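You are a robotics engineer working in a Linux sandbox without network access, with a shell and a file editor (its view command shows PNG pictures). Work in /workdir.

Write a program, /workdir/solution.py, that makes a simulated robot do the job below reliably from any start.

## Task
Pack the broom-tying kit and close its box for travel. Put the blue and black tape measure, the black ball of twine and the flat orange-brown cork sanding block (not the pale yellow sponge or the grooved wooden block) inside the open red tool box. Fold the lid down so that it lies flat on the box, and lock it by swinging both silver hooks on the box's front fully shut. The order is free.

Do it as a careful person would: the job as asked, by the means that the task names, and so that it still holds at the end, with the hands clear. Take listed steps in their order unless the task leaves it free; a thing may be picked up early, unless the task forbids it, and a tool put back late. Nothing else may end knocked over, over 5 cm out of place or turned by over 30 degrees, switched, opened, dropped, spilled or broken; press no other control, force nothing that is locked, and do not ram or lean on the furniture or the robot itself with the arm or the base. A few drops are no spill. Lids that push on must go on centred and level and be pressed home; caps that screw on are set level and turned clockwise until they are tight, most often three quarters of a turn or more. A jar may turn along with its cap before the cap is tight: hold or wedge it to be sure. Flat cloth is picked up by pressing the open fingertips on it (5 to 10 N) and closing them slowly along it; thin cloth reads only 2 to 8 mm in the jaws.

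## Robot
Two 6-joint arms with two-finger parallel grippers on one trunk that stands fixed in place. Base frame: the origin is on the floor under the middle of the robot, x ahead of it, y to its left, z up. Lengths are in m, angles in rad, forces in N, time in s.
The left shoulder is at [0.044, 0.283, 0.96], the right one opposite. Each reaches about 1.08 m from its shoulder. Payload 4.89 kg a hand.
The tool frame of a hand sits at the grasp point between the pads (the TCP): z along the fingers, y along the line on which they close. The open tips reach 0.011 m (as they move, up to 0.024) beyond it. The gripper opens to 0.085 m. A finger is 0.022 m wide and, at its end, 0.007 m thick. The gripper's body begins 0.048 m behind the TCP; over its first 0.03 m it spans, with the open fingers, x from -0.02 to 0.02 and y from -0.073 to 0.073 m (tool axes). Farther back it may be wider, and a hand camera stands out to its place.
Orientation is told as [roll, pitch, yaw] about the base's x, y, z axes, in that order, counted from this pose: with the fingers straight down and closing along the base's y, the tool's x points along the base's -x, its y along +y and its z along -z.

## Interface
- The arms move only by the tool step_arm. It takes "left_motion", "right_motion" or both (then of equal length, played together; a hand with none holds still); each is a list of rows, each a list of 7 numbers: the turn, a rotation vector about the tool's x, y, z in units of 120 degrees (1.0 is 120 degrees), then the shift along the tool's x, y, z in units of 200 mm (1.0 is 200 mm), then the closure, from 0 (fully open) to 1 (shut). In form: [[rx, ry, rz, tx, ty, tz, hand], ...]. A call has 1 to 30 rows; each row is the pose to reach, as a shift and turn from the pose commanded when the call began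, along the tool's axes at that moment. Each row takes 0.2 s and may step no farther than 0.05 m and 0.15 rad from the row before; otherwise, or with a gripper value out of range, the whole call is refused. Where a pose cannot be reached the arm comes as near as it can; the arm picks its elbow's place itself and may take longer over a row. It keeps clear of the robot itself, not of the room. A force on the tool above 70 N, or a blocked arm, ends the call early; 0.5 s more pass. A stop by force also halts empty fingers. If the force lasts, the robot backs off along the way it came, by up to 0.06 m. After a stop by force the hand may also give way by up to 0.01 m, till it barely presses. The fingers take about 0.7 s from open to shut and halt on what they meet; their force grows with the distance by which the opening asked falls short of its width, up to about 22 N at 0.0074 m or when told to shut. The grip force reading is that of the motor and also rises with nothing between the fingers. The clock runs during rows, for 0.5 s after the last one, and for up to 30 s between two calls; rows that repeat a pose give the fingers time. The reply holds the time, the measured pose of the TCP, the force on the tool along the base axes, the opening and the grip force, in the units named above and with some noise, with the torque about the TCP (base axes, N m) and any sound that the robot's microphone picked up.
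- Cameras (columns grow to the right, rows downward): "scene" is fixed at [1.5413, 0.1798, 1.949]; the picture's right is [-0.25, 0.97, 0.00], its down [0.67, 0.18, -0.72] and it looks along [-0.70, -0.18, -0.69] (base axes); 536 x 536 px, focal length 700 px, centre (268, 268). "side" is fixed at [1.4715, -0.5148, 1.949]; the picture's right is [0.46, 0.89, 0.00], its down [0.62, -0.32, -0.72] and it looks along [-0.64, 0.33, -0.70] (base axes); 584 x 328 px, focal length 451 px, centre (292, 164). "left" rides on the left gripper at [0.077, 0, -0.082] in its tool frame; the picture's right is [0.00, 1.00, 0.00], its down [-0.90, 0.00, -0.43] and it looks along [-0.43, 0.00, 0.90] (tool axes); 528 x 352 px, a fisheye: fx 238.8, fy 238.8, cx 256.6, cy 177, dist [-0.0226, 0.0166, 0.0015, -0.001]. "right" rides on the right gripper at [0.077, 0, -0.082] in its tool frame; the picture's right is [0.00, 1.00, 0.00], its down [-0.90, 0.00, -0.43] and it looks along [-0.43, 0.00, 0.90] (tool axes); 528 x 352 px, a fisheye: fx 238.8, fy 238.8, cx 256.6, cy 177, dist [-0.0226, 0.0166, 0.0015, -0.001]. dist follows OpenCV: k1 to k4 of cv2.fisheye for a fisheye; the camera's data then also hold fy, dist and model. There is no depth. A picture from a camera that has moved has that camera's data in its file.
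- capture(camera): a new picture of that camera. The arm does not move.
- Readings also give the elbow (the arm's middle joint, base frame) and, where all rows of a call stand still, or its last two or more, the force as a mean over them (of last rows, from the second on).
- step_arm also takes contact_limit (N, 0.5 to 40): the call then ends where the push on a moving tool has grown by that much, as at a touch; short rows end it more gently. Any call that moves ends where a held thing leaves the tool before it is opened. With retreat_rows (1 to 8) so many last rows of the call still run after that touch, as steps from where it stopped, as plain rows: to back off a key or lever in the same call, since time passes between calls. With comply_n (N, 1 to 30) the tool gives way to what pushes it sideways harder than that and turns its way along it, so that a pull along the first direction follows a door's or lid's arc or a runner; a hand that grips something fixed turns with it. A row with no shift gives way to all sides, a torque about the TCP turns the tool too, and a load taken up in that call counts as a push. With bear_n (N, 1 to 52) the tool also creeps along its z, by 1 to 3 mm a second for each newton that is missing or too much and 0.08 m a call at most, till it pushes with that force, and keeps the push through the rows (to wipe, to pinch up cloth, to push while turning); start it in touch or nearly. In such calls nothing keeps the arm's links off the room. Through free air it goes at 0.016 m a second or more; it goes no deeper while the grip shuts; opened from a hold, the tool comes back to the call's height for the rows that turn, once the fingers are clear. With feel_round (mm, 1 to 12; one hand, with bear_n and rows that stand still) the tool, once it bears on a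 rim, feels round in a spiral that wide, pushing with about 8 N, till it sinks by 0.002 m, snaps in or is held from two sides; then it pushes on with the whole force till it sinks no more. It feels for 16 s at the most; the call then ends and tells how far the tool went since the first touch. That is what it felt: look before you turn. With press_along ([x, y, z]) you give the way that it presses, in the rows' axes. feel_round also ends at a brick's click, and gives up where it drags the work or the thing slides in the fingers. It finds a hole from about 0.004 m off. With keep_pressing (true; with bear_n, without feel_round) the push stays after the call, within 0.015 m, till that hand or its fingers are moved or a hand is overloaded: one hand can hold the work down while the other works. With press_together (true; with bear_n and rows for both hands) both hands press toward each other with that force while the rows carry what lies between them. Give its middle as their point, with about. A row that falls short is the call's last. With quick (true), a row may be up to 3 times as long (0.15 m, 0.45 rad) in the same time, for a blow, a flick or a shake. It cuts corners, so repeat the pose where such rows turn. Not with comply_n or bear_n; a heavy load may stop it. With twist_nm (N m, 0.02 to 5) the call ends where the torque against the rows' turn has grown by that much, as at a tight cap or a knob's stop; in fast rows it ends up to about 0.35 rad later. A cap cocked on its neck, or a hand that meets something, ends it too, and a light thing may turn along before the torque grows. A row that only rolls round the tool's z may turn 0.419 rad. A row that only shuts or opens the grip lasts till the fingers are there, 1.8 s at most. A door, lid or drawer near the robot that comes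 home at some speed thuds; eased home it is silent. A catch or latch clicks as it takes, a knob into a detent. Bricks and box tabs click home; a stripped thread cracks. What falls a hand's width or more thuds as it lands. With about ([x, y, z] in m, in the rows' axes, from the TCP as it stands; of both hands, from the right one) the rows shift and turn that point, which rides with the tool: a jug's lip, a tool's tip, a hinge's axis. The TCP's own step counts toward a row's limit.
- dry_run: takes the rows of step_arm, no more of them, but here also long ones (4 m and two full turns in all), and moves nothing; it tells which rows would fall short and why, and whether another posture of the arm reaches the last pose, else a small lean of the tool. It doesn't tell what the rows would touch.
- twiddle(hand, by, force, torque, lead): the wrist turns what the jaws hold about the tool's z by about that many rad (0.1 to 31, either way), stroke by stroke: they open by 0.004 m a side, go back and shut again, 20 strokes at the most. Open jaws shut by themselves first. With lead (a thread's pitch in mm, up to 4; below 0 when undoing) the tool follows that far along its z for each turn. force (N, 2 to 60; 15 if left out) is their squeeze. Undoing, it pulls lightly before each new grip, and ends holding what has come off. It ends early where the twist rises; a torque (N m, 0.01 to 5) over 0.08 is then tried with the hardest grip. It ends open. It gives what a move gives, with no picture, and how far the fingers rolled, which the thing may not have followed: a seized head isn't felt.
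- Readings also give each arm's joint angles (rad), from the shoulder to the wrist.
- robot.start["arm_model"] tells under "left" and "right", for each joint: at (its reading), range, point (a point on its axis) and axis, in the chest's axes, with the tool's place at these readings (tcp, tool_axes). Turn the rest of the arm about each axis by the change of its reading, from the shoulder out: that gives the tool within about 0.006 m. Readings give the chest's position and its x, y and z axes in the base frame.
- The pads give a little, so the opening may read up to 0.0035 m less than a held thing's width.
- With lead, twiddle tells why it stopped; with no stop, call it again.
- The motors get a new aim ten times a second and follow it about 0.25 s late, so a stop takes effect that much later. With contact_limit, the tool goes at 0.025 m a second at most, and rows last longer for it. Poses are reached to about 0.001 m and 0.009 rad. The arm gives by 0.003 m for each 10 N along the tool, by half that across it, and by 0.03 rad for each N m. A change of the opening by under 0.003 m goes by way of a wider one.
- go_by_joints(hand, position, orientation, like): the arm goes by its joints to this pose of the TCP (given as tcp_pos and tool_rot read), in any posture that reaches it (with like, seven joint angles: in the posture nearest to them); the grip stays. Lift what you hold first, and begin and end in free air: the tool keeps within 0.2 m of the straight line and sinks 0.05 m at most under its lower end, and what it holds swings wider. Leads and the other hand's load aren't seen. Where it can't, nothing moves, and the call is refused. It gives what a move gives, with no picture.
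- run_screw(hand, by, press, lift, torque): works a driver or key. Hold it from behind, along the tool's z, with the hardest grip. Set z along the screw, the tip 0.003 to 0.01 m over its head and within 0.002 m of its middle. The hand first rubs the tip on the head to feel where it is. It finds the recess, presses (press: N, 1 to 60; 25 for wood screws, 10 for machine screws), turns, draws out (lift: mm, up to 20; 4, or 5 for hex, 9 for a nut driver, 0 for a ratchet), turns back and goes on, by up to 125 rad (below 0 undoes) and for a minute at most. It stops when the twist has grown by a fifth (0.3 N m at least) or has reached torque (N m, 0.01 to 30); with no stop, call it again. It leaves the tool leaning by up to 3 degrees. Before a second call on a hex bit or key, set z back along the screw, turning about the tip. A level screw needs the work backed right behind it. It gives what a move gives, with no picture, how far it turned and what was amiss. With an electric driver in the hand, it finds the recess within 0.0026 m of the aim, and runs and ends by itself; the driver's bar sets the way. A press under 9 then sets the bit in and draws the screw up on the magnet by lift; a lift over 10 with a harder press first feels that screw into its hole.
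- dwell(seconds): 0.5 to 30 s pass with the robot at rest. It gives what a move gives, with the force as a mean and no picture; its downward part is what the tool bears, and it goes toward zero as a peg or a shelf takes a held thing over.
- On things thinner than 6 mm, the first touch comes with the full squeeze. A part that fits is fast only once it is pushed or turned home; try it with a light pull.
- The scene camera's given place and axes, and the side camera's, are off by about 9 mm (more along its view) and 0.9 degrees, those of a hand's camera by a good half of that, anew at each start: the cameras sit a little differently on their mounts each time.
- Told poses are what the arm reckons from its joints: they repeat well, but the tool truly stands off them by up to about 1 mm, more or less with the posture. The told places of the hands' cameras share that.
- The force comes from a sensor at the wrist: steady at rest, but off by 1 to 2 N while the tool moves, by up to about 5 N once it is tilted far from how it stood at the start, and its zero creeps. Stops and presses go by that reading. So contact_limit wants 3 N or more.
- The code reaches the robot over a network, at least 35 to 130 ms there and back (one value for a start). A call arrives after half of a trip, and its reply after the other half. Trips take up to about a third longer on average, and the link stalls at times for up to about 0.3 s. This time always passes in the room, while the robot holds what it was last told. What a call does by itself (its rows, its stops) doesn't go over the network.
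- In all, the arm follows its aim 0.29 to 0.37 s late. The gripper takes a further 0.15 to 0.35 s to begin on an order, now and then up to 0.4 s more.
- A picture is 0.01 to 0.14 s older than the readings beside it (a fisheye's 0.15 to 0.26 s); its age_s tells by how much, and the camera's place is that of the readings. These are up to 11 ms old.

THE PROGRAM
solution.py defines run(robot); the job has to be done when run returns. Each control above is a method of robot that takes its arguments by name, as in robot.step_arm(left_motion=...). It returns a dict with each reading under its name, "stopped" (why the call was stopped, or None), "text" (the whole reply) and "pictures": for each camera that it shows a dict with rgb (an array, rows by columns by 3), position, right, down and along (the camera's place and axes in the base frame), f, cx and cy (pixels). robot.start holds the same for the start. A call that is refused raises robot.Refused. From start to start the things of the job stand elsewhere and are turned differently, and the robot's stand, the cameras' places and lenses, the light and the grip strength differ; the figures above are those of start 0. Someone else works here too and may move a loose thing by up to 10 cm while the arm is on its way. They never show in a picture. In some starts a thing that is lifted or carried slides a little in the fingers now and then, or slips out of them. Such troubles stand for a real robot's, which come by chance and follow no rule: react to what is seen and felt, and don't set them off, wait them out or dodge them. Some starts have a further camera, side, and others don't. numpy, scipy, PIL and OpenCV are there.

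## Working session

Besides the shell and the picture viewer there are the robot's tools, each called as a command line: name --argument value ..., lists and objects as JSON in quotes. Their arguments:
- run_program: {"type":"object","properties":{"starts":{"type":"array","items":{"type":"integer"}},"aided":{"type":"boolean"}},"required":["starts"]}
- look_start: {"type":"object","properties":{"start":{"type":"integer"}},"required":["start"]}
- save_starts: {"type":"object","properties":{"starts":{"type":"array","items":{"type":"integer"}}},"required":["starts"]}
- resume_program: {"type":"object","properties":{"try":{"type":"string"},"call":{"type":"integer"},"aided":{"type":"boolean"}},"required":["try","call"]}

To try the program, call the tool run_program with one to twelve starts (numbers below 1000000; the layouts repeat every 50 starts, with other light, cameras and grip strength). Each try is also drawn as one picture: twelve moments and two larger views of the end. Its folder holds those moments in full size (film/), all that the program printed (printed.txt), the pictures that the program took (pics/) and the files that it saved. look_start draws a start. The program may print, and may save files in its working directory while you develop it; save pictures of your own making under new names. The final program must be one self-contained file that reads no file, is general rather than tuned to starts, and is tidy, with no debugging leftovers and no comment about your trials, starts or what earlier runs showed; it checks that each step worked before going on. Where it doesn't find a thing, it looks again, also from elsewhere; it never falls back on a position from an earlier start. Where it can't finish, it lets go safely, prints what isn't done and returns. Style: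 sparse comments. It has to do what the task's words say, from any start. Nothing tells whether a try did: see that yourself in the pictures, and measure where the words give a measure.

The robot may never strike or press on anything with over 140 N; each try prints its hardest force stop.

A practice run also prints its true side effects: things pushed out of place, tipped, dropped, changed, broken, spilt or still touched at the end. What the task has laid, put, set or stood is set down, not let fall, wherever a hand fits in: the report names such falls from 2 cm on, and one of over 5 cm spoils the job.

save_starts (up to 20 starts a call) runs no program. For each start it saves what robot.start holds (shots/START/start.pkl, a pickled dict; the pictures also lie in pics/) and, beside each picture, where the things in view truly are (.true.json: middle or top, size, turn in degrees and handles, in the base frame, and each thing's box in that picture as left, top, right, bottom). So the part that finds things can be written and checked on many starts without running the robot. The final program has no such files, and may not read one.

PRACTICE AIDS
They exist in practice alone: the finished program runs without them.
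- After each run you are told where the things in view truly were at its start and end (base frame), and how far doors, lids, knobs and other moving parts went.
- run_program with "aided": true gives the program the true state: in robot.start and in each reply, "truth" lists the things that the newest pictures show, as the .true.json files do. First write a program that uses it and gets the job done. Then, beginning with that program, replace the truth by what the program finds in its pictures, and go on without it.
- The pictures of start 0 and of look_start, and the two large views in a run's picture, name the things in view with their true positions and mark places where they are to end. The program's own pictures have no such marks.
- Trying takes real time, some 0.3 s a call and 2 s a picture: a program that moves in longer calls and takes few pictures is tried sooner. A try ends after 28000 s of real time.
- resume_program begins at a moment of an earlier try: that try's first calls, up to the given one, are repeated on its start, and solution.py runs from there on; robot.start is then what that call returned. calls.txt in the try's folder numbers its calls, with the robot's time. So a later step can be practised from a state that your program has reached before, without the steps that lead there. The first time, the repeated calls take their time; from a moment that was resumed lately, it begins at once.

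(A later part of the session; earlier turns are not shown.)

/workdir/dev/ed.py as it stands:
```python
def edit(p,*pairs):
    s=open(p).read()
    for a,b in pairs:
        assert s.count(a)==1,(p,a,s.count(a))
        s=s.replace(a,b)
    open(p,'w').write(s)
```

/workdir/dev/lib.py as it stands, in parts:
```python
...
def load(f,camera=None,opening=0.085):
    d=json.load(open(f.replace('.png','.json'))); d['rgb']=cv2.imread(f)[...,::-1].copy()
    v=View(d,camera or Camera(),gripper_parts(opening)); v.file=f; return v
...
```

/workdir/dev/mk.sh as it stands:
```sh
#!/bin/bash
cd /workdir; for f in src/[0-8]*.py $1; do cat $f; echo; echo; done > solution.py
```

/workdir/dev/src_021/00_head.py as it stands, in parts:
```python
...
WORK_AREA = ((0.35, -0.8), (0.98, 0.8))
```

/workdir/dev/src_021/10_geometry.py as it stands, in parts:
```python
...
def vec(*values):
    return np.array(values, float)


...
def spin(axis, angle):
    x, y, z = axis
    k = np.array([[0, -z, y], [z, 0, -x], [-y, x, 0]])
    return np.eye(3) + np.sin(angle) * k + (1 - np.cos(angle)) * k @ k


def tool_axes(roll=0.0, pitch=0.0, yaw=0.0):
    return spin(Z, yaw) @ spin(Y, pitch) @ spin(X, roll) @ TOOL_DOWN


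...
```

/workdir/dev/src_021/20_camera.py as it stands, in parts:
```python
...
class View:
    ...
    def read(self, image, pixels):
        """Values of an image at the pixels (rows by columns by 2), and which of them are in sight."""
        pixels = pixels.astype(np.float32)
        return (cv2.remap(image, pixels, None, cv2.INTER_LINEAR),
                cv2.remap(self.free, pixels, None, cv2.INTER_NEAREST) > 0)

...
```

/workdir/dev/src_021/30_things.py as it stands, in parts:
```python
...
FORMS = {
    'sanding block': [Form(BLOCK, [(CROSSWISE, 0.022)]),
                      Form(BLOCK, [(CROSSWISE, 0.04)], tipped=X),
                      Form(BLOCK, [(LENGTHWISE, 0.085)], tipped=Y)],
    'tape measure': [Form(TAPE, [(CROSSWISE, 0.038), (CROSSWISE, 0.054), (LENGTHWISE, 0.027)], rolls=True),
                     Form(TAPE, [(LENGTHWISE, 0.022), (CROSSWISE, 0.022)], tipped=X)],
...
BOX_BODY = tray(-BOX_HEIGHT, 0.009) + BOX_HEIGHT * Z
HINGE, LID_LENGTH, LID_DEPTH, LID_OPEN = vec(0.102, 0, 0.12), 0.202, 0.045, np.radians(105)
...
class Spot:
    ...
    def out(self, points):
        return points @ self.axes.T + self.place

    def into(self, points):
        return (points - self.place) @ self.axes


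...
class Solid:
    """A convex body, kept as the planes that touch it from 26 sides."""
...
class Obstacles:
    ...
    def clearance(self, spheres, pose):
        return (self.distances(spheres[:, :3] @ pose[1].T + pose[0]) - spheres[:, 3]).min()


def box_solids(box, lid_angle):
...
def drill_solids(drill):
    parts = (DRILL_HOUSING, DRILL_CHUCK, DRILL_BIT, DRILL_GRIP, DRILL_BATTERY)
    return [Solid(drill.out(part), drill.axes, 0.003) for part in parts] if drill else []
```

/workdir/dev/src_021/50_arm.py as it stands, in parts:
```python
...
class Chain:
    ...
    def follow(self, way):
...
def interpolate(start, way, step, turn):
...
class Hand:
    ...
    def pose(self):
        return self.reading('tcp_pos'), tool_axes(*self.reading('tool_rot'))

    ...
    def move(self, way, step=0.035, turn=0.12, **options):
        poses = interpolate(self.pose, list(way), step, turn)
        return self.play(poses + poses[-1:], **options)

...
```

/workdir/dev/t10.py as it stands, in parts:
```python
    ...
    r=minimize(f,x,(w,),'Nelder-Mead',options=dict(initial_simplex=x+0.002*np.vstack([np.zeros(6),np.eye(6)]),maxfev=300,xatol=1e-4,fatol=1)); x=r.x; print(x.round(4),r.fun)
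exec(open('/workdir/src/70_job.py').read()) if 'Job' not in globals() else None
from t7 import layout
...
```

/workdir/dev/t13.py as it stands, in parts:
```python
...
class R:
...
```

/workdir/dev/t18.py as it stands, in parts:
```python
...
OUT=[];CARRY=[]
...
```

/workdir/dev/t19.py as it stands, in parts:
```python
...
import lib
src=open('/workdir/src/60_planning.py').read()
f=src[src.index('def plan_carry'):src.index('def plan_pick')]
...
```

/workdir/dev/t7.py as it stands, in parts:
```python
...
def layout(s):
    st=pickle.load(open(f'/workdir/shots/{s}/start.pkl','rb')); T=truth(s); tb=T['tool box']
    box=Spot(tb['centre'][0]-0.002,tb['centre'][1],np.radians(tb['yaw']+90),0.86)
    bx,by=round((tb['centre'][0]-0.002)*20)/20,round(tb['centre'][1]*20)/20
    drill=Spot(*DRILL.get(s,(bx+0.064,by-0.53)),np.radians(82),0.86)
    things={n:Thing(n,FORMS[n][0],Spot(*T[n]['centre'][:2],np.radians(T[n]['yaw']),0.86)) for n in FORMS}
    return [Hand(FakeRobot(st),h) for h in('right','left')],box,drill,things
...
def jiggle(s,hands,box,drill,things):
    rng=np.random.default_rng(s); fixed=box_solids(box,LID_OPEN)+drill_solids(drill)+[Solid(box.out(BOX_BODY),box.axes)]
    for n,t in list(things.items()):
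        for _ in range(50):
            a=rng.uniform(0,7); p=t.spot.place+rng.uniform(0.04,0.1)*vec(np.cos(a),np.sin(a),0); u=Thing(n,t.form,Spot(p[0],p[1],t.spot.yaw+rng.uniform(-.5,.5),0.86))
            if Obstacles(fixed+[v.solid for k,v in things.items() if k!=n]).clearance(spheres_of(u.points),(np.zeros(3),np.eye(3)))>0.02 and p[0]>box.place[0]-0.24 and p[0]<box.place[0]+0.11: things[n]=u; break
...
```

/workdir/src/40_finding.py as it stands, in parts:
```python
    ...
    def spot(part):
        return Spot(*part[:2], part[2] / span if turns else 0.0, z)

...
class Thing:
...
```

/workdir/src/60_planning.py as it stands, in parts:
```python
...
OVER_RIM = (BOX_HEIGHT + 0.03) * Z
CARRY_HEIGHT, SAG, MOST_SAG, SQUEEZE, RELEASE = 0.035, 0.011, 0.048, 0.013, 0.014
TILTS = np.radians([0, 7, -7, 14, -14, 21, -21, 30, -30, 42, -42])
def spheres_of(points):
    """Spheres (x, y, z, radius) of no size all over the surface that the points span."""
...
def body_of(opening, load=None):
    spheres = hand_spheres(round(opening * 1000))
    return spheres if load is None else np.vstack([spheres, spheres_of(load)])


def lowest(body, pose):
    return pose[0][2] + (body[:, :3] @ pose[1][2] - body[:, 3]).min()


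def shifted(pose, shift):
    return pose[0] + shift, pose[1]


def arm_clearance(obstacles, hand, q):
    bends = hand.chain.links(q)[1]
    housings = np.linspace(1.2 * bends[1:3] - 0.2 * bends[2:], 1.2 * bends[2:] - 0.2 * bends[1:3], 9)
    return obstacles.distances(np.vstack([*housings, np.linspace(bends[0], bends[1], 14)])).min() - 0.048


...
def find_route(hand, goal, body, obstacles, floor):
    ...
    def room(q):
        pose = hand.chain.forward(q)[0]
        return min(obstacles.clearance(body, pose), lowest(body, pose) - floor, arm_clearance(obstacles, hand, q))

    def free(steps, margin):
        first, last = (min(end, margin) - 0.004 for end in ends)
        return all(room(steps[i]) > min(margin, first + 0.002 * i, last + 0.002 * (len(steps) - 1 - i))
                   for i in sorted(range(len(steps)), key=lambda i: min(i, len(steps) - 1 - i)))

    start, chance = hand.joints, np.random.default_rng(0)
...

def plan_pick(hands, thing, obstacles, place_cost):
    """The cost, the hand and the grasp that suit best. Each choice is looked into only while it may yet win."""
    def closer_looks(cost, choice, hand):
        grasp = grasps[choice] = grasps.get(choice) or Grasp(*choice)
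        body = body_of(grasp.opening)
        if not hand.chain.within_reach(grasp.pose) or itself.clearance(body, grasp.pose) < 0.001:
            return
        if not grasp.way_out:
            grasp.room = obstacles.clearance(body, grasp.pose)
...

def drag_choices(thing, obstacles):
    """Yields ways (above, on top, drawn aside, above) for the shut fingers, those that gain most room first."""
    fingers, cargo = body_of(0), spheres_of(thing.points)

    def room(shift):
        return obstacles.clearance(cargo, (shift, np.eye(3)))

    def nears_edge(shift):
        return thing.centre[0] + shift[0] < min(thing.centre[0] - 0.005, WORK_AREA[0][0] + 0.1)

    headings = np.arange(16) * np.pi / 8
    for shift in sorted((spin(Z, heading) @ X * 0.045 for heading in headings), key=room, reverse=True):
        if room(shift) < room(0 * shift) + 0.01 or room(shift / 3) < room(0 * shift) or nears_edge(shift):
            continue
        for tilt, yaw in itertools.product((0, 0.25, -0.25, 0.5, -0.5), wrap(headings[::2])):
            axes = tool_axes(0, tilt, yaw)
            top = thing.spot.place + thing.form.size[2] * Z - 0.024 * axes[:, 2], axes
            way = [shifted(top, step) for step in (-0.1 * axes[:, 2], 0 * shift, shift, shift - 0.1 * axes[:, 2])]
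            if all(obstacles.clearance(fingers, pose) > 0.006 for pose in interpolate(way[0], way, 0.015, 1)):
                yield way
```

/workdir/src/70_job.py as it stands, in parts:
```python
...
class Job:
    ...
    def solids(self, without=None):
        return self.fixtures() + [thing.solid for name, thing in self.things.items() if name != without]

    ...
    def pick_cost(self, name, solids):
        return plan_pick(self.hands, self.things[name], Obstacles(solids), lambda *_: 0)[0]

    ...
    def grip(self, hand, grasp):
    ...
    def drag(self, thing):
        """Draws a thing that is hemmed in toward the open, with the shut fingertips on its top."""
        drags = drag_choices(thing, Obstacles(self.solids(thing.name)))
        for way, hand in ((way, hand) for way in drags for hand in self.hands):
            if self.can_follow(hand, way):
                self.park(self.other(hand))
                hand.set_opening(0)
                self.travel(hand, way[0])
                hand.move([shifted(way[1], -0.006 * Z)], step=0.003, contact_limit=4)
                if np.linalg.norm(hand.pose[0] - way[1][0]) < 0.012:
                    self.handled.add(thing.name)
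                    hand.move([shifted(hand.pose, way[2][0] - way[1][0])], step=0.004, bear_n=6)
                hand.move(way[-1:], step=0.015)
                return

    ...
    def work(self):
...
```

View /workdir/runs/024_start100/film.png

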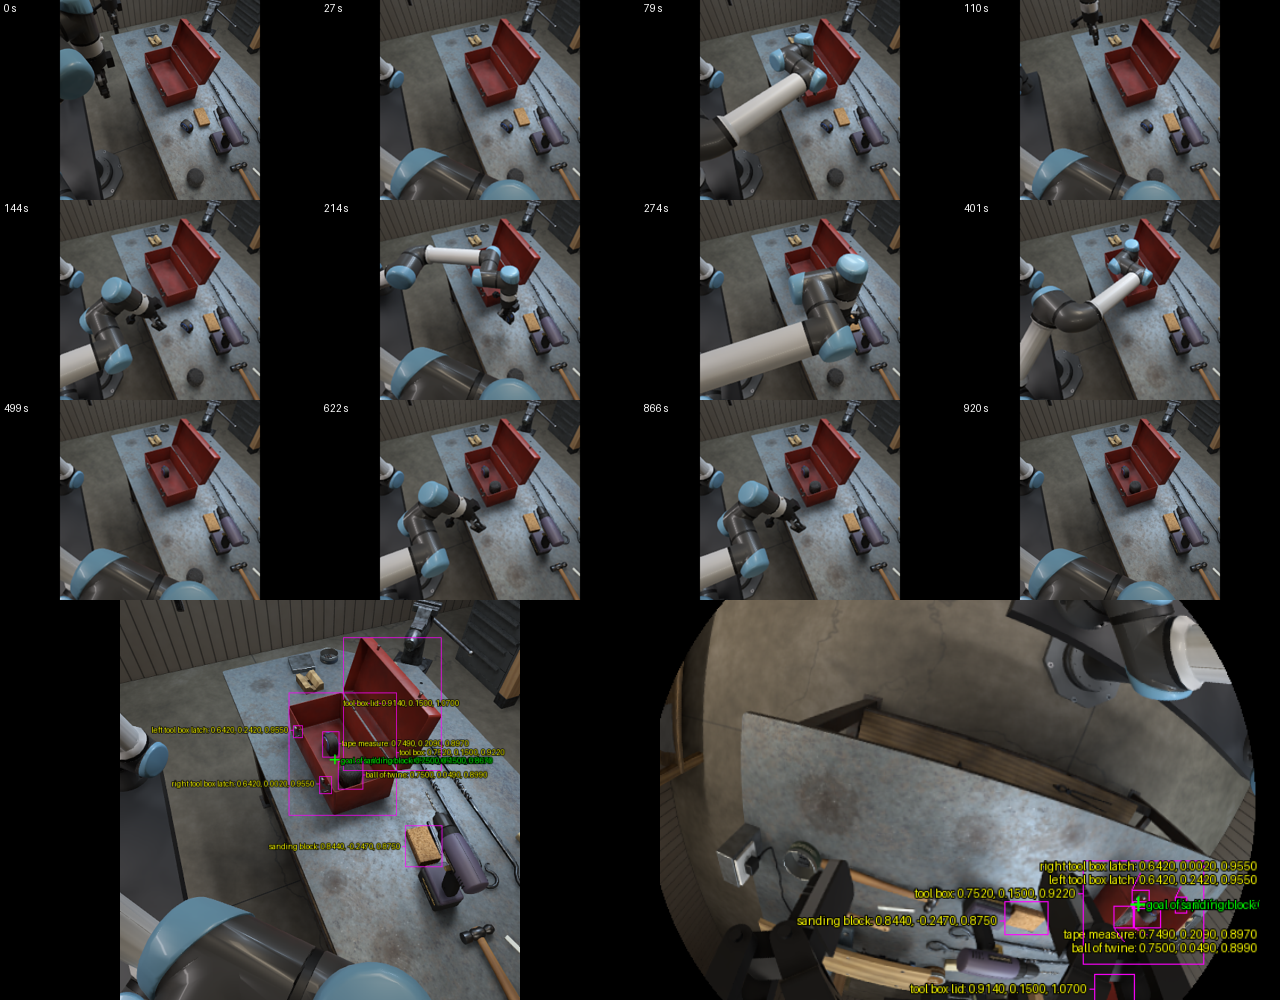

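```bash
cd /workdir; export OMP_NUM_THREADS=1 OPENBLAS_NUM_THREADS=1; sed -n '/^def layout/,/^if __name/p' dev/t7.py; sed -n '/^class R:/,/^seen=set/p' dev/t13.py; cat > dev/t35.py <<'E'
from t18 import *
hands,box,drill,things=layout(0)
t=things['sanding block']=Thing('sanding block',FORMS['sanding block'][0],Spot(0.845,-0.247,np.radians(80.7),0.86))
things['tape measure']=Thing('tape measure',FORMS['tape measure'][0],Spot(0.749,0.209,np.pi/2,0.864))
things['ball of twine']=Thing('ball of twine',FORMS['ball of twine'][0],Spot(0.75,0.049,0,0.864))
j=Job(R(hands[0].robot.start)); j.box,j.drill,j.bench,j.things=box,drill,0.86,things
print('pick',j.pick_cost(t.name,j.solids(t.name)))
O=Obstacles(j.solids(t.name)); cargo=spheres_of(t.points)
print([(int(np.degrees(h)),round(float(O.clearance(cargo,(spin(Z,h)@X*0.045,np.eye(3)))),3)) for h in np.arange(16)*np.pi/8],O.clearance(cargo,(0*X,np.eye(3))))
W=list(drag_choices(t,O)); print(len(W))
for w in W[:40]: print((w[2][0]-w[1][0]).round(3),w[1][1][:,2].round(2),[bool(h.chain.follow(w)) and round(min(arm_clearance(Obstacles(j.solids()),h,q) for q in h.chain.follow(w)),3) for h in j.hands])
E
cd dev; python t35.py
```

```text
def layout(s):
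    st=pickle.load(open(f'/workdir/shots/{s}/start.pkl','rb')); T=truth(s); tb=T['tool box']
    box=Spot(tb['centre'][0]-0.002,tb['centre'][1],np.radians(tb['yaw']+90),0.86)
    bx,by=round((tb['centre'][0]-0.002)*20)/20,round(tb['centre'][1]*20)/20
    drill=Spot(*DRILL.get(s,(bx+0.064,by-0.53)),np.radians(82),0.86)
    things={n:Thing(n,FORMS[n][0],Spot(*T[n]['centre'][:2],np.radians(T[n]['yaw']),0.86)) for n in FORMS}
    return [Hand(FakeRobot(st),h) for h in('right','left')],box,drill,things
def sim(hands,box,drill,things):
    out=[];left=list(things); fixed=box_solids(box,LID_OPEN)+drill_solids(drill)
    obs=lambda n:Obstacles(fixed+[t.solid for k,t in things.items() if k!=n])
    def hindered(n):
        c1=min(plan_pick(hands,things[n],obs(n),lambda *a:0)[0],20); c0=min(plan_pick(hands,things[n],Obstacles(fixed),lambda *a:0)[0],20)
        return c1-1.2*c0
    while left:
        n=min(left,key=hindered) if len(left)>1 else left[0]; left.remove(n); O=obs(n); cache={}
        def pc(hand,g):
            k=hand.name,round(g.width,2),g.tilt
            if k not in cache: cache[k]=plan_place(hand,g,box,O,sum(things[k].form.size[:2].min()+0.05 for k in left))[0]
            return cache[k]
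        c,hand,g=plan_pick(hands,things[n],O,pc)
        if g is None: out.append(f'{n[:4]} FAIL'); things.pop(n); continue
        c2,pose=plan_place(hand,g,box,O,sum(things[k].form.size[:2].min()+0.05 for k in left))
        if pose is None: out.append(f'{n[:4]} NOPLACE'); things.pop(n); continue
        P=g.load@pose[1].T+pose[0]; things[n].solid=Solid(P,spin(Z,np.arctan2(pose[1][1,1],pose[1][0,1]))); m=box.into(P.mean(0))
        r2=min(O.clearance(spheres_of(g.load),pose),O.clearance(body_of(g.width+RELEASE),pose))
        out.append(f"{n[:4]} {hand.name[0]} w{g.width*1000:.0f} t{np.degrees(g.tilt):.0f} r{min(g.room*1000,99):.0f}/{r2*1000:.0f} c{c:.1f} @{m[0]*100:.0f},{m[1]*100:.0f}")
    return ' | '.join(out)
def jiggle(s,hands,box,drill,things):
    rng=np.random.default_rng(s); fixed=box_solids(box,LID_OPEN)+drill_solids(drill)+[Solid(box.out(BOX_BODY),box.axes)]
    for n,t in list(things.items()):
        for _ in range(50):
            a=rng.uniform(0,7); p=t.spot.place+rng.uniform(0.04,0.1)*vec(np.cos(a),np.sin(a),0); u=Thing(n,t.form,Spot(p[0],p[1],t.spot.yaw+rng.uniform(-.5,.5),0.86))
            if Obstacles(fixed+[v.solid for k,v in things.items() if k!=n]).clearance(spheres_of(u.points),(np.zeros(3),np.eye(3)))>0.02 and p[0]>box.place[0]-0.24 and p[0]<box.place[0]+0.11: things[n]=u; break
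if __name__=='__main__':
class R:
    Refused=RuntimeError
    def __init__(s,st): s.start=st
def setq(hand,q):
    pose=hand.chain.forward(q)[0]; r=dict(hand.reply); j=list(r[hand.name+'_joint angles'])
    for k,i in enumerate(Chain.JOINTS): j[i]=q[k]
    r[hand.name+'_joint angles']=j; r[hand.name+'_tcp_pos']=pose[0]; r[hand.name+'_tool_rot']=Rotation.from_matrix(pose[1]@TOOL_DOWN).as_euler('xyz'); r['stopped']=None; hand.reply=r
def play(self,poses,**o):
    q=self.joints
    for p in poses:
        q=self.chain.inverse(p,q)
        if q is None: print('   IKFAIL',self.name,p[0].round(3)); return False
        self.worst=max(getattr(self,'worst',0),abs(q[4]-np.pi/2))
    setq(self,q); self.reply[self.name+'_grip_width']=(1-self.closure)*MAX_OPENING; self.rows=getattr(self,'rows',0)+len(poses); return True
Hand.play=play; Hand.look=lambda s:None
Job.check_box=lambda s,v,a:(s.box,s.lid_angle)
seen=set()
pick inf
[(0, 0.024), (22, 0.041), (45, 0.053), (67, 0.061), (90, 0.062), (112, 0.056), (135, 0.044), (157, 0.029), (180, 0.011), (202, -0.006), (225, -0.019), (247, -0.026), (270, -0.026), (292, -0.02), (315, -0.009), (337, 0.007)] 0.01733088493347168
8
[0.    0.045 0.   ] [-0.48 -0.   -0.88] [False, False]
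[0.017 0.042 0.   ] [-0.48 -0.   -0.88] [False, False]
[0.017 0.042 0.   ] [-0.34 -0.34 -0.88] [False, False]
[-0.017  0.042  0.   ] [-0.48 -0.   -0.88] [False, False]
[0.032 0.032 0.   ] [-0.48 -0.   -0.88] [False, False]
[0.032 0.032 0.   ] [-0.34 -0.34 -0.88] [False, False]
[0.042 0.017 0.   ] [-0.48 -0.   -0.88] [False, False]
[0.042 0.017 0.   ] [-0.34 -0.34 -0.88] [False, False]
```

```bash
cd /workdir; export OMP_NUM_THREADS=1 OPENBLAS_NUM_THREADS=1; cat > dev/t36.py <<'E'
from t18 import *
# collects hemmed-in places: 'near' = within 10 cm of where the thing stood, 'any' = anywhere beside the box
kind=sys.argv[1]; rng=np.random.default_rng(1); out=[]; n=0; t0=time.time()
while time.time()-t0<500:
    s=int(rng.integers(40)); hands,box,drill,things=layout(s); name=list(FORMS)[rng.integers(3)]; t=things[name]
    if kind=='near':
        a=rng.uniform(0,7); p=t.spot.place+rng.uniform(0.04,0.1)*vec(np.cos(a),np.sin(a),0); u=Thing(name,t.form,Spot(p[0],p[1],t.spot.yaw+rng.uniform(-.3,.3),0.86))
    else:
        u=Thing(name,FORMS[name][rng.integers(2)],Spot(box.place[0]+rng.uniform(-0.25,0.12),box.place[1]+rng.uniform(-0.6,0.1),rng.uniform(0,7),0.86))
    fixed=box_solids(box,LID_OPEN)+drill_solids(drill)
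    if Obstacles(fixed+[Solid(box.out(BOX_BODY),box.axes)]).clearance(spheres_of(u.points),(np.zeros(3),np.eye(3)))<(0.008 if kind=='near' else 0.001) or u.centre[0]<0.4: continue
    n+=1
    if plan_pick(hands,u,Obstacles(fixed),lambda *a:0)[0]==np.inf: out.append((s,name,FORMS[name].index(u.form),u.spot.place,u.spot.yaw))
print(kind,len(out),'of',n); pickle.dump(out,open(f'/tmp/hem_{kind}.pkl','wb'))
E
cd dev; python t36.py near & python t36.py any; wait
```

```text
near 64 of 4881
any 73 of 5651
```

```bash
cd /workdir; export OMP_NUM_THREADS=1 OPENBLAS_NUM_THREADS=1; cat > dev/t37.py <<'E'
from t18 import *
kind=sys.argv[1]; D=pickle.load(open(f'/tmp/hem_{kind}.pkl','rb')); ok=0; t0=time.time(); N=[]
sel=eval(sys.argv[2]) if len(sys.argv)>2 else range(len(D))
for i in sel:
    s,name,f,p,yaw=D[i]
    hands,box,drill,things=layout(s); OUT.clear(); t1=time.time()
    j=Job(R(hands[0].robot.start)); j.box,j.drill,j.bench,j.things=box,drill,0.86,{name:Thing(name,FORMS[name][f],Spot(p[0],p[1],yaw,0.86))}
    for k in range(4):
        before=j.things[name]
        try: j.drag(before)
        except Setback as e: OUT.append(str(e)); continue
        if j.pick_cost(name,j.solids(name))<np.inf: ok+=1; N.append((k+1,round(time.time()-t1))); break
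        if j.things[name] is before: k=3; break
    if j.pick_cost(name,j.solids(name))==np.inf or len(sys.argv)>2: print(i,s,name[:4],f,'box',box.into(p)[:2].round(3),'drill',drill.into(p)[:2].round(3),round(np.degrees(yaw)%180),*OUT,round(time.time()-t1),flush=True)
print(kind,ok,'of',len(sel),round(time.time()-t0),'s; drags',np.bincount([n for n,_ in N]),'longest',max([t for _,t in N],default=0))
E
cd dev; python t37.py near > /tmp/a.txt & python t37.py any > /tmp/b.txt; wait; cut -c1-150 /tmp/a.txt | tail -22; cut -c1-150 /tmp/b.txt | tail -32
```

```text
33 0 sand 0 box [ 0.135 -0.342] drill [ 0.196 -0.044] 79 DRAG[] 1
34 0 sand 0 box [ 0.113 -0.401] drill [ 0.135 -0.03 ] 91 DRAG[] 1
36 35 tape 0 box [ 0.098 -0.225] drill [0.307 0.009] 178 DRAG[] 2
37 5 sand 0 box [ 0.121 -0.34 ] drill [ 0.196 -0.03 ] 68 DRAG[] 1
39 5 sand 0 box [ 0.172 -0.292] drill [ 0.251 -0.074] 81 DRAG[] 2
40 32 tape 0 box [ 0.156 -0.201] drill [ 0.339 -0.045] 1 DRAG[] 1
41 5 sand 0 box [ 0.172 -0.281] drill [ 0.261 -0.072] 66 DRAG[] 2
42 5 sand 0 box [ 0.159 -0.305] drill [ 0.236 -0.062] 98 DRAG[] 2
44 0 sand 0 box [ 0.117 -0.366] drill [ 0.17 -0.03] 70 DRAG[] 1
45 0 sand 0 box [ 0.117 -0.33 ] drill [ 0.205 -0.025] 88 DRAG[] 0
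48 0 sand 0 box [ 0.153 -0.329] drill [ 0.212 -0.06 ] 98 DRAG[] 2
49 23 tape 0 box [ 0.188 -0.215] drill [ 0.329 -0.079] 13 DRAG[] 1
50 5 sand 0 box [ 0.141 -0.35 ] drill [ 0.189 -0.052] 79 DRAG[] 1
51 5 sand 0 box [ 0.164 -0.332] drill [ 0.21  -0.071] 99 DRAG[] 2
52 0 sand 0 box [ 0.136 -0.336] drill [ 0.203 -0.044] 78 DRAG[] 1
53 5 sand 0 box [ 0.158 -0.314] drill [ 0.227 -0.063] 80 DRAG[] 1
54 32 tape 0 box [ 0.11  -0.222] drill [ 0.311 -0.003] 22 DRAG[] 2
58 0 sand 0 box [ 0.122 -0.348] drill [ 0.188 -0.032] 95 DRAG[] 1
61 0 sand 0 box [ 0.153 -0.377] drill [ 0.164 -0.067] 93 DRAG[] 2
62 0 sand 0 box [ 0.14  -0.291] drill [ 0.247 -0.042] 75 DRAG[] 1
63 10 tape 0 box [ 0.072 -0.418] drill [0.112 0.007] 53 DRAG[] 2
near 24 of 64 78 s; drags [ 0 19  5] longest 2
20 13 sand 1 box [ 0.101 -0.394] drill [ 0.139 -0.018] 61 DRAG[] 2
22 17 tape 1 box [ 0.072 -0.415] drill [0.115 0.008] 0 DRAG[] 0
24 3 ball 0 box [ 0.118 -0.416] drill [ 0.12  -0.037] 11 DRAG[] 1
25 8 ball 1 box [ 0.112 -0.234] drill [ 0.3   -0.007] 20 DRAG[] 1
27 18 tape 1 box [ 0.093 -0.399] drill [ 0.134 -0.01 ] 4 DRAG[] 1
28 27 sand 0 box [ 0.098 -0.25 ] drill [0.288 0.008] 176 DRAG[] 1
29 4 sand 1 box [ 0.113 -0.435] drill [ 0.101 -0.035] 6 DRAG[] 1
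34 3 sand 0 box [ 0.114 -0.298] drill [ 0.237 -0.017] 71 DRAG[[-0.017, -0.042, 0.0]] DRAG[] 2
37 17 sand 1 box [ 0.102 -0.433] drill [ 0.102 -0.024] 168 DRAG[] 1
39 11 tape 0 box [ 0.103 -0.235] drill [0.298 0.003] 21 DRAG[] 2
40 25 tape 1 box [ 0.1   -0.419] drill [ 0.115 -0.02 ] 179 DRAG[] 1
43 31 tape 1 box [ 0.073 -0.415] drill [0.115 0.008] 76 DRAG[] 0
44 17 ball 1 box [ 0.12  -0.417] drill [ 0.12  -0.039] 14 DRAG[] 1
45 0 sand 1 box [ 0.116 -0.359] drill [ 0.177 -0.028] 65 DRAG[] 2
46 37 sand 0 box [ 0.115 -0.343] drill [ 0.192 -0.024] 69 DRAG[] 1
48 36 sand 1 box [ 0.112 -0.388] drill [ 0.147 -0.028] 73 DRAG[] 2
51 22 tape 1 box [ 0.05  -0.471] drill [ 0.123 -0.007] 61 DRAG[] 0
52 29 tape 0 box [ 0.124 -0.168] drill [ 0.412 -0.026] 94 DRAG[] 1
54 32 sand 1 box [-0.127 -0.151] drill [0.349 0.242] 79 DRAG[] 1
55 27 tape 0 box [ 0.112 -0.433] drill [ 0.108 -0.025] 59 DRAG[] 2
56 27 sand 0 box [ 0.134 -0.438] drill [ 0.105 -0.048] 179 DRAG[] 1
57 36 ball 1 box [ 0.113 -0.407] drill [ 0.129 -0.032] 164 DRAG[] 0
58 3 sand 1 box [ 0.07  -0.439] drill [0.09  0.007] 10 DRAG[] 1
60 13 sand 1 box [-0.126 -0.169] drill [0.331 0.238] 105 DRAG[] 1
61 0 tape 0 box [ 0.113 -0.238] drill [ 0.296 -0.008] 144 DRAG[] 7
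62 28 tape 1 box [ 0.086 -0.424] drill [ 0.109 -0.007] 91 DRAG[] 1
63 0 sand 0 box [ 0.105 -0.375] drill [ 0.159 -0.019] 90 DRAG[] 1
65 23 ball 0 box [ 0.108 -0.432] drill [ 0.103 -0.03 ] 7 DRAG[] 1
69 5 sand 1 box [ 0.088 -0.416] drill [ 0.116 -0.008] 1 DRAG[] 1
70 4 ball 0 box [ 0.12  -0.236] drill [ 0.299 -0.014] 37 DRAG[] 1
71 1 sand 0 box [ 0.113 -0.345] drill [ 0.19  -0.022] 55 DRAG[] 1
any 30 of 73 63 s; drags [ 0 30] longest 1
```

```bash
cd /workdir; export OMP_NUM_THREADS=1 OPENBLAS_NUM_THREADS=1; sed -n '/^def find_route/,/^def tightness/p' src/60_planning.py | grep -n ROUTE; sed -n '/    def drag/,/    def pack/p' src/70_job.py; python - <<'E'
import sys,re; sys.path.insert(0,'dev')
from ed import edit
edit('src/60_planning.py',
("0.035, 0.011, 0.048, 0.013, 0.014","0.035, 0.011, 0.056, 0.013, 0.014"),
("""        return min(obstacles.clearance(body, pose), lowest(body, pose) - floor, arm_clearance(obstacles, hand, q))

    def free(steps, margin):
        first, last = (min(end, margin) - 0.004 for end in ends)
        return all(room(steps[i]) > min(margin, first + 0.002 * i, last + 0.002 * (len(steps) - 1 - i))
                   for i in sorted(range(len(steps)), key=lambda i: min(i, len(steps) - 1 - i)))
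""","""        return vec(obstacles.clearance(body, pose), arm_clearance(obstacles, hand, q), lowest(body, pose) - floor)

    def free(steps, margin):
        first, last = (np.minimum(end, margin) - 0.004 for end in ends)
        growth = 0.002 * np.arange(len(steps))[:, None]
        needs = np.minimum(np.minimum(first + growth, last + growth[::-1]), margin)
        ends_first = np.argsort(np.minimum(growth, growth[::-1])[:, 0])
        return all((room(steps[i]) > needs[i]).all() for i in ends_first)
"""))
s=open('src/60_planning.py').read()
s=s[:s.index('def drag_choices')]+'''def drag_shifts(hands, thing, obstacles):
    """Clear shifts along the bench, those first after which the thing is easiest to grip."""
    def room(shift):
        return obstacles.clearance(cargo, (shift, np.eye(3)))

    def clear(shift):
        nears_edge = thing.centre[0] + shift[0] < min(thing.centre[0] - 0.005, WORK_AREA[0][0] + 0.1)
        least = min(room(0 * shift), 0.01) - 0.001
        return not nears_edge and all(room(share * shift) > least for share in (0.25, 0.5, 0.75, 1))

    def cost(shift):
        x, y, z = thing.spot.place + shift
        gripping = plan_pick(hands, Thing(thing.name, thing.form, Spot(x, y, thing.spot.yaw, z)), obstacles)[0]
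        return min(gripping, 20) + 20 * (np.linalg.norm(shift) + shift[0]) - 30 * min(room(shift), 0.04)

    cargo = spheres_of(thing.points)
    shifts = [length * spin(Z, heading) @ X for length in (0.045, 0.09) for heading in np.arange(16) * np.pi / 8]
    return sorted(filter(clear, shifts), key=cost)


def drag_ways(thing, shift, obstacles):
    """Yields ways (above, on top, drawn aside, above) for the shut fingers, the most upright first."""
    fingers, middle = body_of(0), thing.spot.place + thing.form.size[2] * Z
    flat_top = thing.points[thing.points[:, 2] > middle[2] - 0.001]
    presses = [middle] + [(middle + flat_top[(flat_top @ side).argmax()]) / 2 for side in (X, Y, -X, -Y)]
    for lean, press, sign, yaw in itertools.product((0, 0.25, 0.5, 0.75), presses, (1, -1), np.arange(12) * np.pi / 6):
        axes = tool_axes(0, sign * lean, yaw)
        top = press - 0.024 * axes[:, 2], axes
        way = [shifted(top, step) for step in (-0.1 * axes[:, 2], 0 * shift, shift, shift - 0.1 * axes[:, 2])]
        if all(obstacles.clearance(fingers, pose) > 0.006 for pose in interpolate(way[0], way, 0.015, 1)):
            yield way
'''
s=s.replace("def plan_pick(hands, thing, obstacles, place_cost):","def plan_pick(hands, thing, obstacles, place_cost=lambda hand, grasp: 0):")
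open('src/60_planning.py','w').write(s)
edit('src/70_job.py',
("Obstacles(solids), lambda *_: 0)[0]","Obstacles(solids))[0]"),
("""        drags = drag_choices(thing, Obstacles(self.solids(thing.name)))
        for way, hand in ((way, hand) for way in drags for hand in self.hands):
""","""        obstacles = Obstacles(self.solids(thing.name))
        for way, hand in ((way, hand) for shift in drag_shifts(self.hands, thing, obstacles)
                          for way in drag_ways(thing, shift, obstacles) for hand in self.hands):
"""),
("way[1][0]) < 0.012:","way[1][0]) < 0.016:"),
("""                    hand.move([shifted(hand.pose, way[2][0] - way[1][0])], step=0.004, bear_n=6)
""","""                    hand.move([shifted(hand.pose, way[2][0] - way[1][0])], step=0.004,
                              bear_n=6, press_along=(-Z @ hand.pose[1]).tolist())
"""))
E
cd dev; timeout 570 python t37.py near > /tmp/a.txt & timeout 570 python t37.py any > /tmp/b.txt; wait; cut -c1-170 /tmp/a.txt | tail -22; cut -c1-170 /tmp/b.txt | tail -32
```

```text
21:                ROUTE[:] = [margin, scatter, shares]
    def drag(self, thing):
        """Draws a thing that is hemmed in toward the open, with the shut fingertips on its top."""
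        drags = drag_choices(thing, Obstacles(self.solids(thing.name)))
        for way, hand in ((way, hand) for way in drags for hand in self.hands):
            if self.can_follow(hand, way):
                self.park(self.other(hand))
                hand.set_opening(0)
                self.travel(hand, way[0])
                hand.move([shifted(way[1], -0.006 * Z)], step=0.003, contact_limit=4)
                if np.linalg.norm(hand.pose[0] - way[1][0]) < 0.012:
                    self.handled.add(thing.name)
                    hand.move([shifted(hand.pose, way[2][0] - way[1][0])], step=0.004, bear_n=6)
                hand.move(way[-1:], step=0.015)
                return

    def make_room(self, name):
        if self.pick_cost(name, self.solids(name)) == np.inf:
            self.drag(self.things[name])
        else:
            self.spare_room += 0.015
            for other in self.packed_from_left():
                self.stow(other)

    def pack(self):
0 23 tape 0 box [ 0.169 -0.222] drill [ 0.32  -0.062] 24 DRAG[] 32
3 23 tape 0 box [ 0.155 -0.224] drill [ 0.316 -0.048] 10 DRAG[] 30
5 23 tape 0 box [ 0.185 -0.213] drill [ 0.331 -0.076] 33 DRAG[] 39
8 25 ball 0 box [ 0.102 -0.422] drill [ 0.113 -0.022] 4 DRAG[] 14
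18 23 tape 0 box [ 0.15  -0.236] drill [ 0.303 -0.044] 17 DRAG[] 34
24 26 tape 0 box [ 0.086 -0.428] drill [ 0.104 -0.007] 168 DRAG[] 16
31 23 tape 0 box [ 0.182 -0.201] drill [ 0.342 -0.071] 31 DRAG[] 35
0 17 ball 0 box [ 0.12  -0.416] drill [ 0.12  -0.039] 161 DRAG[] 21
3 17 tape 0 box [ 0.099 -0.434] drill [ 0.1   -0.022] 14 DRAG[] 17
19 39 ball 1 box [ 0.098 -0.406] drill [ 0.127 -0.017] 6 DRAG[] 14
24 3 ball 0 box [ 0.118 -0.416] drill [ 0.12  -0.037] 11 DRAG[] 16
44 17 ball 1 box [ 0.12  -0.417] drill [ 0.12  -0.039] 14 DRAG[] 16
52 29 tape 0 box [ 0.124 -0.168] drill [ 0.412 -0.026] 94 DRAG[] 19
55 27 tape 0 box [ 0.112 -0.433] drill [ 0.108 -0.025] 59 DRAG[] 25
57 36 ball 1 box [ 0.113 -0.407] drill [ 0.129 -0.032] 164 DRAG[] 16
65 23 ball 0 box [ 0.108 -0.432] drill [ 0.103 -0.03 ] 7 DRAG[] 15
any 64 of 73 495 s; drags [ 0 64] longest 29
```

```bash
cd /workdir; export OMP_NUM_THREADS=1 OPENBLAS_NUM_THREADS=1; python - <<'E'
import sys,re; sys.path.insert(0,'dev')
from ed import edit
edit('src/60_planning.py',
("itertools.product((0, 0.25, 0.5, 0.75), presses, (1, -1), np.arange(12) * np.pi / 6)","itertools.product(np.linspace(0, 1, 5), presses, (1, -1), np.arange(12) * np.pi / 6)"),
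("""        if all(obstacles.clearance(fingers, pose) > 0.006 for pose in interpolate(way[0], way, 0.015, 1)):
""","""        if (lowest(fingers, top) > thing.spot.place[2] + 0.018
                and all(obstacles.clearance(fingers, pose) > 0.006 for pose in interpolate(way[0], way, 0.015, 1))):
"""))
E
cd dev; timeout 570 python t37.py near "[0,3,5,8,18,24,31,34,63]" > /tmp/a.txt & timeout 570 python t37.py any "[0,3,19,24,44,52,55,57,65]" > /tmp/b.txt; wait; cut -c1-170 /tmp/a.txt /tmp/b.txt
```

```text
0 23 tape 0 box [ 0.169 -0.222] drill [ 0.32  -0.062] 24 R0.02/0.12 DRAG[[-0.064, -0.064, 0.0]] 17
3 23 tape 0 box [ 0.155 -0.224] drill [ 0.316 -0.048] 10 R0.02/0.12 DRAG[[-0.064, -0.064, 0.0]] 15
5 23 tape 0 box [ 0.185 -0.213] drill [ 0.331 -0.076] 33 R0.02/0.12 DRAG[[-0.032, -0.032, 0.0]] 20
8 25 ball 0 box [ 0.102 -0.422] drill [ 0.113 -0.022] 4 DRAG[[-0.083, 0.034, 0.0]] 5
18 23 tape 0 box [ 0.15  -0.236] drill [ 0.303 -0.044] 17 R0.02/0.12 DRAG[[-0.083, -0.034, 0.0]] 17
24 26 tape 0 box [ 0.086 -0.428] drill [ 0.104 -0.007] 168 DRAG[[-0.083, 0.034, 0.0]] 4
31 23 tape 0 box [ 0.182 -0.201] drill [ 0.342 -0.071] 31 DRAG[] 37
34 0 sand 0 box [ 0.113 -0.401] drill [ 0.135 -0.03 ] 91 DRAG[[-0.083, 0.034, 0.0]] 6
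63 10 tape 0 box [ 0.072 -0.418] drill [0.112 0.007] 53 DRAG[[-0.083, 0.034, 0.0]] 4
near 8 of 9 125 s; drags [0 8] longest 20
0 17 ball 0 box [ 0.12  -0.416] drill [ 0.12  -0.039] 161 DRAG[[-0.083, 0.034, 0.0]] 10
3 17 tape 0 box [ 0.099 -0.434] drill [ 0.1   -0.022] 14 DRAG[[-0.064, 0.064, 0.0]] 9
19 39 ball 1 box [ 0.098 -0.406] drill [ 0.127 -0.017] 6 DRAG[[-0.083, 0.034, 0.0]] 4
24 3 ball 0 box [ 0.118 -0.416] drill [ 0.12  -0.037] 11 DRAG[[-0.083, 0.034, 0.0]] 11
44 17 ball 1 box [ 0.12  -0.417] drill [ 0.12  -0.039] 14 DRAG[[-0.083, 0.034, 0.0]] 6
52 29 tape 0 box [ 0.124 -0.168] drill [ 0.412 -0.026] 94 DRAG[] 22
55 27 tape 0 box [ 0.112 -0.433] drill [ 0.108 -0.025] 59 DRAG[[-0.083, 0.034, 0.0]] 16
57 36 ball 1 box [ 0.113 -0.407] drill [ 0.129 -0.032] 164 DRAG[[-0.083, 0.034, 0.0]] 5
65 23 ball 0 box [ 0.108 -0.432] drill [ 0.103 -0.03 ] 7 R0.02/0.12 DRAG[[-0.064, 0.064, 0.0]] 6
any 8 of 9 89 s; drags [0 8] longest 16
```

```bash
cd /workdir/dev; export OMP_NUM_THREADS=1 OPENBLAS_NUM_THREADS=1; timeout 570 python t18.py $(seq 0 2 38) $(seq 50 2 88) > /tmp/a.txt 2>&1 & timeout 570 python t18.py $(seq 1 2 39) $(seq 51 2 89) > /tmp/b.txt 2>&1; wait; cat /tmp/a.txt /tmp/b.txt | wc -l; grep -hE '!!|IKFAIL|Not done|Error|Missed|NOCARRY| R0|DRAG' /tmp/a.txt /tmp/b.txt | cut -c1-220
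```

```text
80
0 sand:r,r15 R0.02/0.12 c31/hi12/x0.77/r0.0/z0.20 tape:r,r52 c40/hi6/x0.75/r0.0/z0.21 ball:r,r63 c21/hi5/x0.71/r0.0/z0.21 17
10 tape:r,r22 R0.02/0.12 c22/hi7/x0.64/r0.2/z0.21 sand:r,r30 c47/hi6/x0.46/r0.0/z0.20 ball:r,r99 c18/hi5/x0.64/r0.0/z0.21 12
30 tape:r,r20 R0.02/0.12 c42/hi10/x0.56/r0.0/z0.22 sand:r,r18 c20/hi7/x0.44/r0.0/z0.20 ball:r,r99 c29/hi6/x0.65/r0.0/z0.20 14
32 tape:l,r6 R0.02/0.12 NOCARRY sand:r,r67 c16/hi6/x0.56/r0.0/z0.19 ball:r,r99 c26/hi5/x0.62/r0.0/z0.20 18
36 ball:r,r36 NOCARRY sand:r,r74 c22/hi6/x0.69/r0.0/z0.20 tape:r,r56 c17/hi6/x0.71/r0.0/z0.21 26
50 ball:r,r62 NOCARRY tape:r,r18 c39/hi13/x0.64/r0.2/z0.22 DRAG[[-0.09, 0.0, 0.0]] !!NoRoom: no room for the sanding block sand:r,r23 c39/hi8/x0.72/r0.0/z0.20 33
52 tape:r,r22 R0.02/0.12 c24/hi8/x0.67/r0.4/z0.21 sand:r,r75 c27/hi7/x0.56/r0.0/z0.19 ball:r,r88 c27/hi6/x0.66/r0.0/z0.21 11
74 ball:r,r18 R0.02/0.12 c21/hi5/x0.66/r0.0/z0.21 sand:r,r44 c24/hi5/x0.60/r0.0/z0.19 tape:r,r47 c18/hi5/x0.62/r0.0/z0.21 12
82 tape:r,r18 R0.02/0.12 NOCARRY R0.02/0.12 sand:r,r30 c16/hi5/x0.59/r0.0/z0.19 ball:r,r99 c27/hi6/x0.63/r0.0/z0.20 15
29 sand:l,r93 c29/hi6/x0.54/r0.0/z0.20 ball:r,r20 c30/hi8/x0.67/r0.0/z0.21 tape:r,r36 c20/hi7/x0.67/r0.1/z0.21 R0.02/0.12 10
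31 sand:l,r18 NOCARRY tape:r,r99 c30/hi6/x0.67/r0.0/z0.21 ball:r,r91 c28/hi6/x0.68/r0.0/z0.21 17
51 tape:r,r20 c37/hi5/x0.73/r0.4/z0.21 sand:r,r33 c37/hi29/x0.55/r0.0/z0.20 ball:r,r32 c23/hi15/x0.61/r0.0/z0.20    IKFAIL right [0.75  0.13  1.039] 20
53 tape:r,r22 R0.02/0.12 c28/hi5/x0.70/r0.1/z0.20 sand:r,r30 c22/hi5/x0.62/r0.0/z0.20 ball:r,r99 c29/hi5/x0.69/r0.0/z0.20 21
55 sand:r,r0 R0.02/0.12 c42/hi26/x0.73/r0.0/z0.20 tape:r,r42 c15/hi5/x0.72/r0.0/z0.21 ball:r,r32 c22/hi5/x0.73/r0.0/z0.20 13
73 tape:r,r15 NOCARRY sand:r,r23 c19/hi10/x0.54/r0.0/z0.20 ball:r,r31 c22/hi6/x0.73/r0.0/z0.20 18
79 tape:l,r26 c31/hi6/x0.69/r0.8/z0.21 ball:r,r22 c29/hi6/x0.71/r0.0/z0.21 sand:r,r93 c28/hi6/x0.69/r0.0/z0.21 R0.02/0.12 13
```

```bash
cd /workdir; export OMP_NUM_THREADS=1 OPENBLAS_NUM_THREADS=1; grep -n "SETBACK" runs/024_start100/trace.txt | head -4; n=$(grep -n "SETBACK" runs/024_start100/trace.txt | head -1 | cut -d: -f1); sed -n "$((n-3)),$((n+2))p" runs/024_start100/trace.txt | cut -c1-120; sed -n 30,40p runs/024_start100/calls.txt; dev/mk.sh; cd dev; python - <<'E' 2>&1 | tail -12
from t18 import *
import traceback, t18
pl=Hand.play
def rec(h,poses,**o):
    r=pl(h,poses,**o)
    if not r: print([f.name for f in traceback.extract_stack()][-6:],len(poses),o)
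    return r
Hand.play=rec
L=layout(1); jiggle(51,*L); hands,box,drill,things=L
j=Job(R(hands[0].robot.start)); j.box,j.drill,j.bench,j.things=box,drill,0.86,things; j.work()
E
```

```text
45:# SETBACK Setback: the sanding block is not where it was
106:# SETBACK Setback: the tape measure came to rest too high in the box
200:# SETBACK Setback: the ball of twine came to rest too high in the box
266:# SETBACK NoRoom: no room for the sanding block
# look 11 right
# check sand/f0 (0.8121,-0.1966,95.3) s=0.13 0.004482
    91.8 r [0.7757, -0.1884, 0.9787] [0.002, -0.526, -1.489] F [-1.3, 0.6, -1.4] w 0.0853 0.0   
# SETBACK Setback: the sanding block is not where it was
# route [0.02, 0.12, (0.35, 0.15)]
    97.4 r [0.6106, -0.4407, 1.2725] [-0.119, -0.328, -0.768] F [-0.6, 0.2, -1.4] w 0.0853 0.0   
30 88.6 s step_arm
31 88.7 s capture
32 91.8 s step_arm
33 97.4 s step_arm
34 102.9 s step_arm
35 104.2 s step_arm
36 109.8 s step_arm
37 111.3 s step_arm
38 111.3 s capture
39 114.1 s step_arm
40 114.1 s capture
   IKFAIL right [0.75  0.13  1.039]
['put_in', 'rel', 'release', 'withdraw', 'move', 'rec'] 11 {}
Done: packed, closed and locked.
```

resume_program --try "024_start100" --call 37

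```text
start 100: the program ran to its end; ended at 760 s after 211 calls; force stops 0; side effects: none; picture: runs/025_start100/film.png
truly, at the start (base frame, m): tape measure middle [0.7, -0.219, 0.893], turned -70.0 degrees; tool box middle [0.752, 0.15, 0.922], turned -90.0 degrees; ball of twine middle [0.611, -0.476, 0.895], turned 174.0 degrees; sanding block middle [0.811, -0.193, 0.875], turned -99.0 degrees; tool box lid middle [0.914, 0.15, 1.07], turned to 105.0 degrees (shut 0.0, open 105.0); left tool box latch middle [0.642, 0.242, 0.955], turned to 60.0 degrees (shut 0.0, open 60.0); right tool box latch middle [0.642, 0.002, 0.955], turned to 60.0 degrees (shut 0.0, open 60.0)
truly, at the end (base frame, m): tape measure middle [0.748, 0.271, 0.897], turned 90.0 degrees; tool box middle [0.752, 0.15, 0.922], turned -90.0 degrees; ball of twine middle [0.749, 0.13, 0.899], turned -7.0 degrees; sanding block middle [0.766, 0.029, 0.879], turned 45.0 degrees; tool box lid middle [0.749, 0.15, 1.017], turned to -0.0 degrees (shut 0.0, open 105.0); left tool box latch middle [0.642, 0.265, 0.974], turned to 0.0 degrees (shut 0.0, open 60.0); right tool box latch middle [0.642, 0.025, 0.974], turned to 0.0 degrees (shut 0.0, open 60.0)
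truly, parts that move: tool box lid turns from 0 (shut) to 105 (open) degrees: 105 at the start, -0 to 105 on the way, -0 at the end; left tool box latch turns from 0 (shut) to 60 (open) degrees: 60 at the start, -0 to 60 on the way, 0 at the end; right tool box latch turns from 0 (shut) to 60 (open) degrees: 60 at the start, -0 to 60 on the way, 0 at the end; drill chuck turns from 0 (shut) to 360 (open) degrees: 0 at the start, 0 to 0 on the way, 0 at the end; drill direction switch slides from -5 (shut) to 5 (open) mm: 5 at the start, 5 to 5 on the way, 5 at the end; drill trigger slides from 0 (shut) to 8 (open) mm: -0 at the start, -0 to -0 on the way, -0 at the end; drill battery release latch turns from 0 (shut) to 14 (open) degrees: -0 at the start, -0 to -0 on the way, -0 at the end; broom head bristles turns from 0 (shut) to 28 (open) degrees: 0.1 at the start, 0.1 to 0.1 on the way, 0.1 at the end
NoRoom: no room for the sanding block
NoRoom: no room for the sanding block
Done: packed, closed and locked.
```

```bash
cd /workdir; grep -E "^# (found sand|plan|SETBACK|set down|placed)" runs/025_start100/trace.txt | cut -c1-110; grep -B3 -A2 bear_n runs/025_start100/trace.txt | cut -c1-250
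```

```text
# found sand/f0 (0.8452,-0.2467,80.8) s=0.70 | next sand/f0 (0.8085,0.5806,93.1) s=0.18
# plan tape measure left 0 0.032 0.056 -7 0.05942
# set down [-0.0004, 0.0001, 0.0006]
# placed tape/f0 (0.7489,0.2691,-89.8) s=0.00 tape/f0 (0.7478,0.2742,-88.6) s=0.51
# plan ball of twine right 0 0.07467 0.085 7 0.09868
# set down [0.0002, 0.0002, 0.0004]
# placed ball/f0 (0.7493,0.1291,-179.8) s=0.00 ball/f0 (0.7493,0.1304,0.0) s=0.73
# SETBACK NoRoom: no room for the sanding block
# found sand/f0 (0.8397,-0.2432,81.4) s=0.71 | next sand/f2 (0.8267,-0.2193,162.9) s=0.17
# SETBACK NoRoom: no room for the sanding block
# found sand/f0 (0.7554,-0.2089,77.0) s=0.76 | next sand/f2 (0.7332,-0.2293,-9.8) s=0.21
# plan sanding block right 0 0.062 0.085 7 0.02252
# set down [0.0003, -0.0002, 0.0007]
# placed sand/f0 (0.7645,0.0286,-135.0) s=0.00 sand/f0 (0.7659,0.0297,-135.5) s=0.68
# found sand/f0 (0.7645,0.0280,45.1) s=0.68 | next sand/f2 (0.7459,0.0336,133.4) s=0.32
    300.8 r [0.7736, -0.217, 0.9999] [0.0, -0.499, 0.002] F [-0.4, -1.5, -0.9] w 0.0 25.7   
    306.3 r [0.8067, -0.2172, 0.9384] [0.0, -0.499, 0.002] F [-0.3, -1.5, -1.2] w 0.0 25.3 {'contact_limit': 4}  
    309.1 r [0.8192, -0.2176, 0.9155] [0.0, -0.499, 0.002] F [0.4, -1.0, -0.5] w 0.0 32.6 {'contact_limit': 4} stopped in row 12 (right hand): the force on the tool changed by as much as was asked; the commanded pose now lies on the row's line, as fa
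    314.7 r [0.7374, -0.1824, 0.8855] [-0.002, -0.513, 0.0] F [3.9, -3.0, 5.0] w 0.0 25.3 {'bear_n': 6, 'press_along': [0.47854771647582706, 0.0, 0.8780615485578283]}  
    317.4 r [0.6915, -0.1831, 0.9969] [-0.002, -0.487, 0.002] F [0.2, -1.0, -1.8] w 0.0 25.8   
# SETBACK NoRoom: no room for the sanding block
--
    439.7 r [0.7876, -0.2121, 1.0019] [0.003, -0.496, -0.52] F [-1.1, -0.7, -1.0] w 0.0 34.3   
    445.2 r [0.8161, -0.2285, 0.9383] [0.004, -0.501, -0.527] F [-0.8, -0.3, -1.4] w 0.0 34.8 {'contact_limit': 4}  
    448.0 r [0.8268, -0.2352, 0.9155] [0.003, -0.503, -0.527] F [-0.8, -0.7, -1.2] w 0.0 34.6 {'contact_limit': 4} stopped in row 12 (right hand): the force on the tool changed by as much as was asked; the commanded pose now lies on the row's line, a
    453.6 r [0.7439, -0.2003, 0.9154] [0.007, -0.508, -0.531] F [2.0, -1.1, 6.2] w 0.0 32.7 {'bear_n': 6, 'press_along': [0.4820561249274487, -0.002628417072310474, 0.876136395684842]}  
    455.9 r [0.7054, -0.179, 0.9969] [-0.005, -0.495, -0.522] F [-0.6, -1.0, -1.7] w 0.0 34.4   
# SETBACK NoRoom: no room for the sanding block
```

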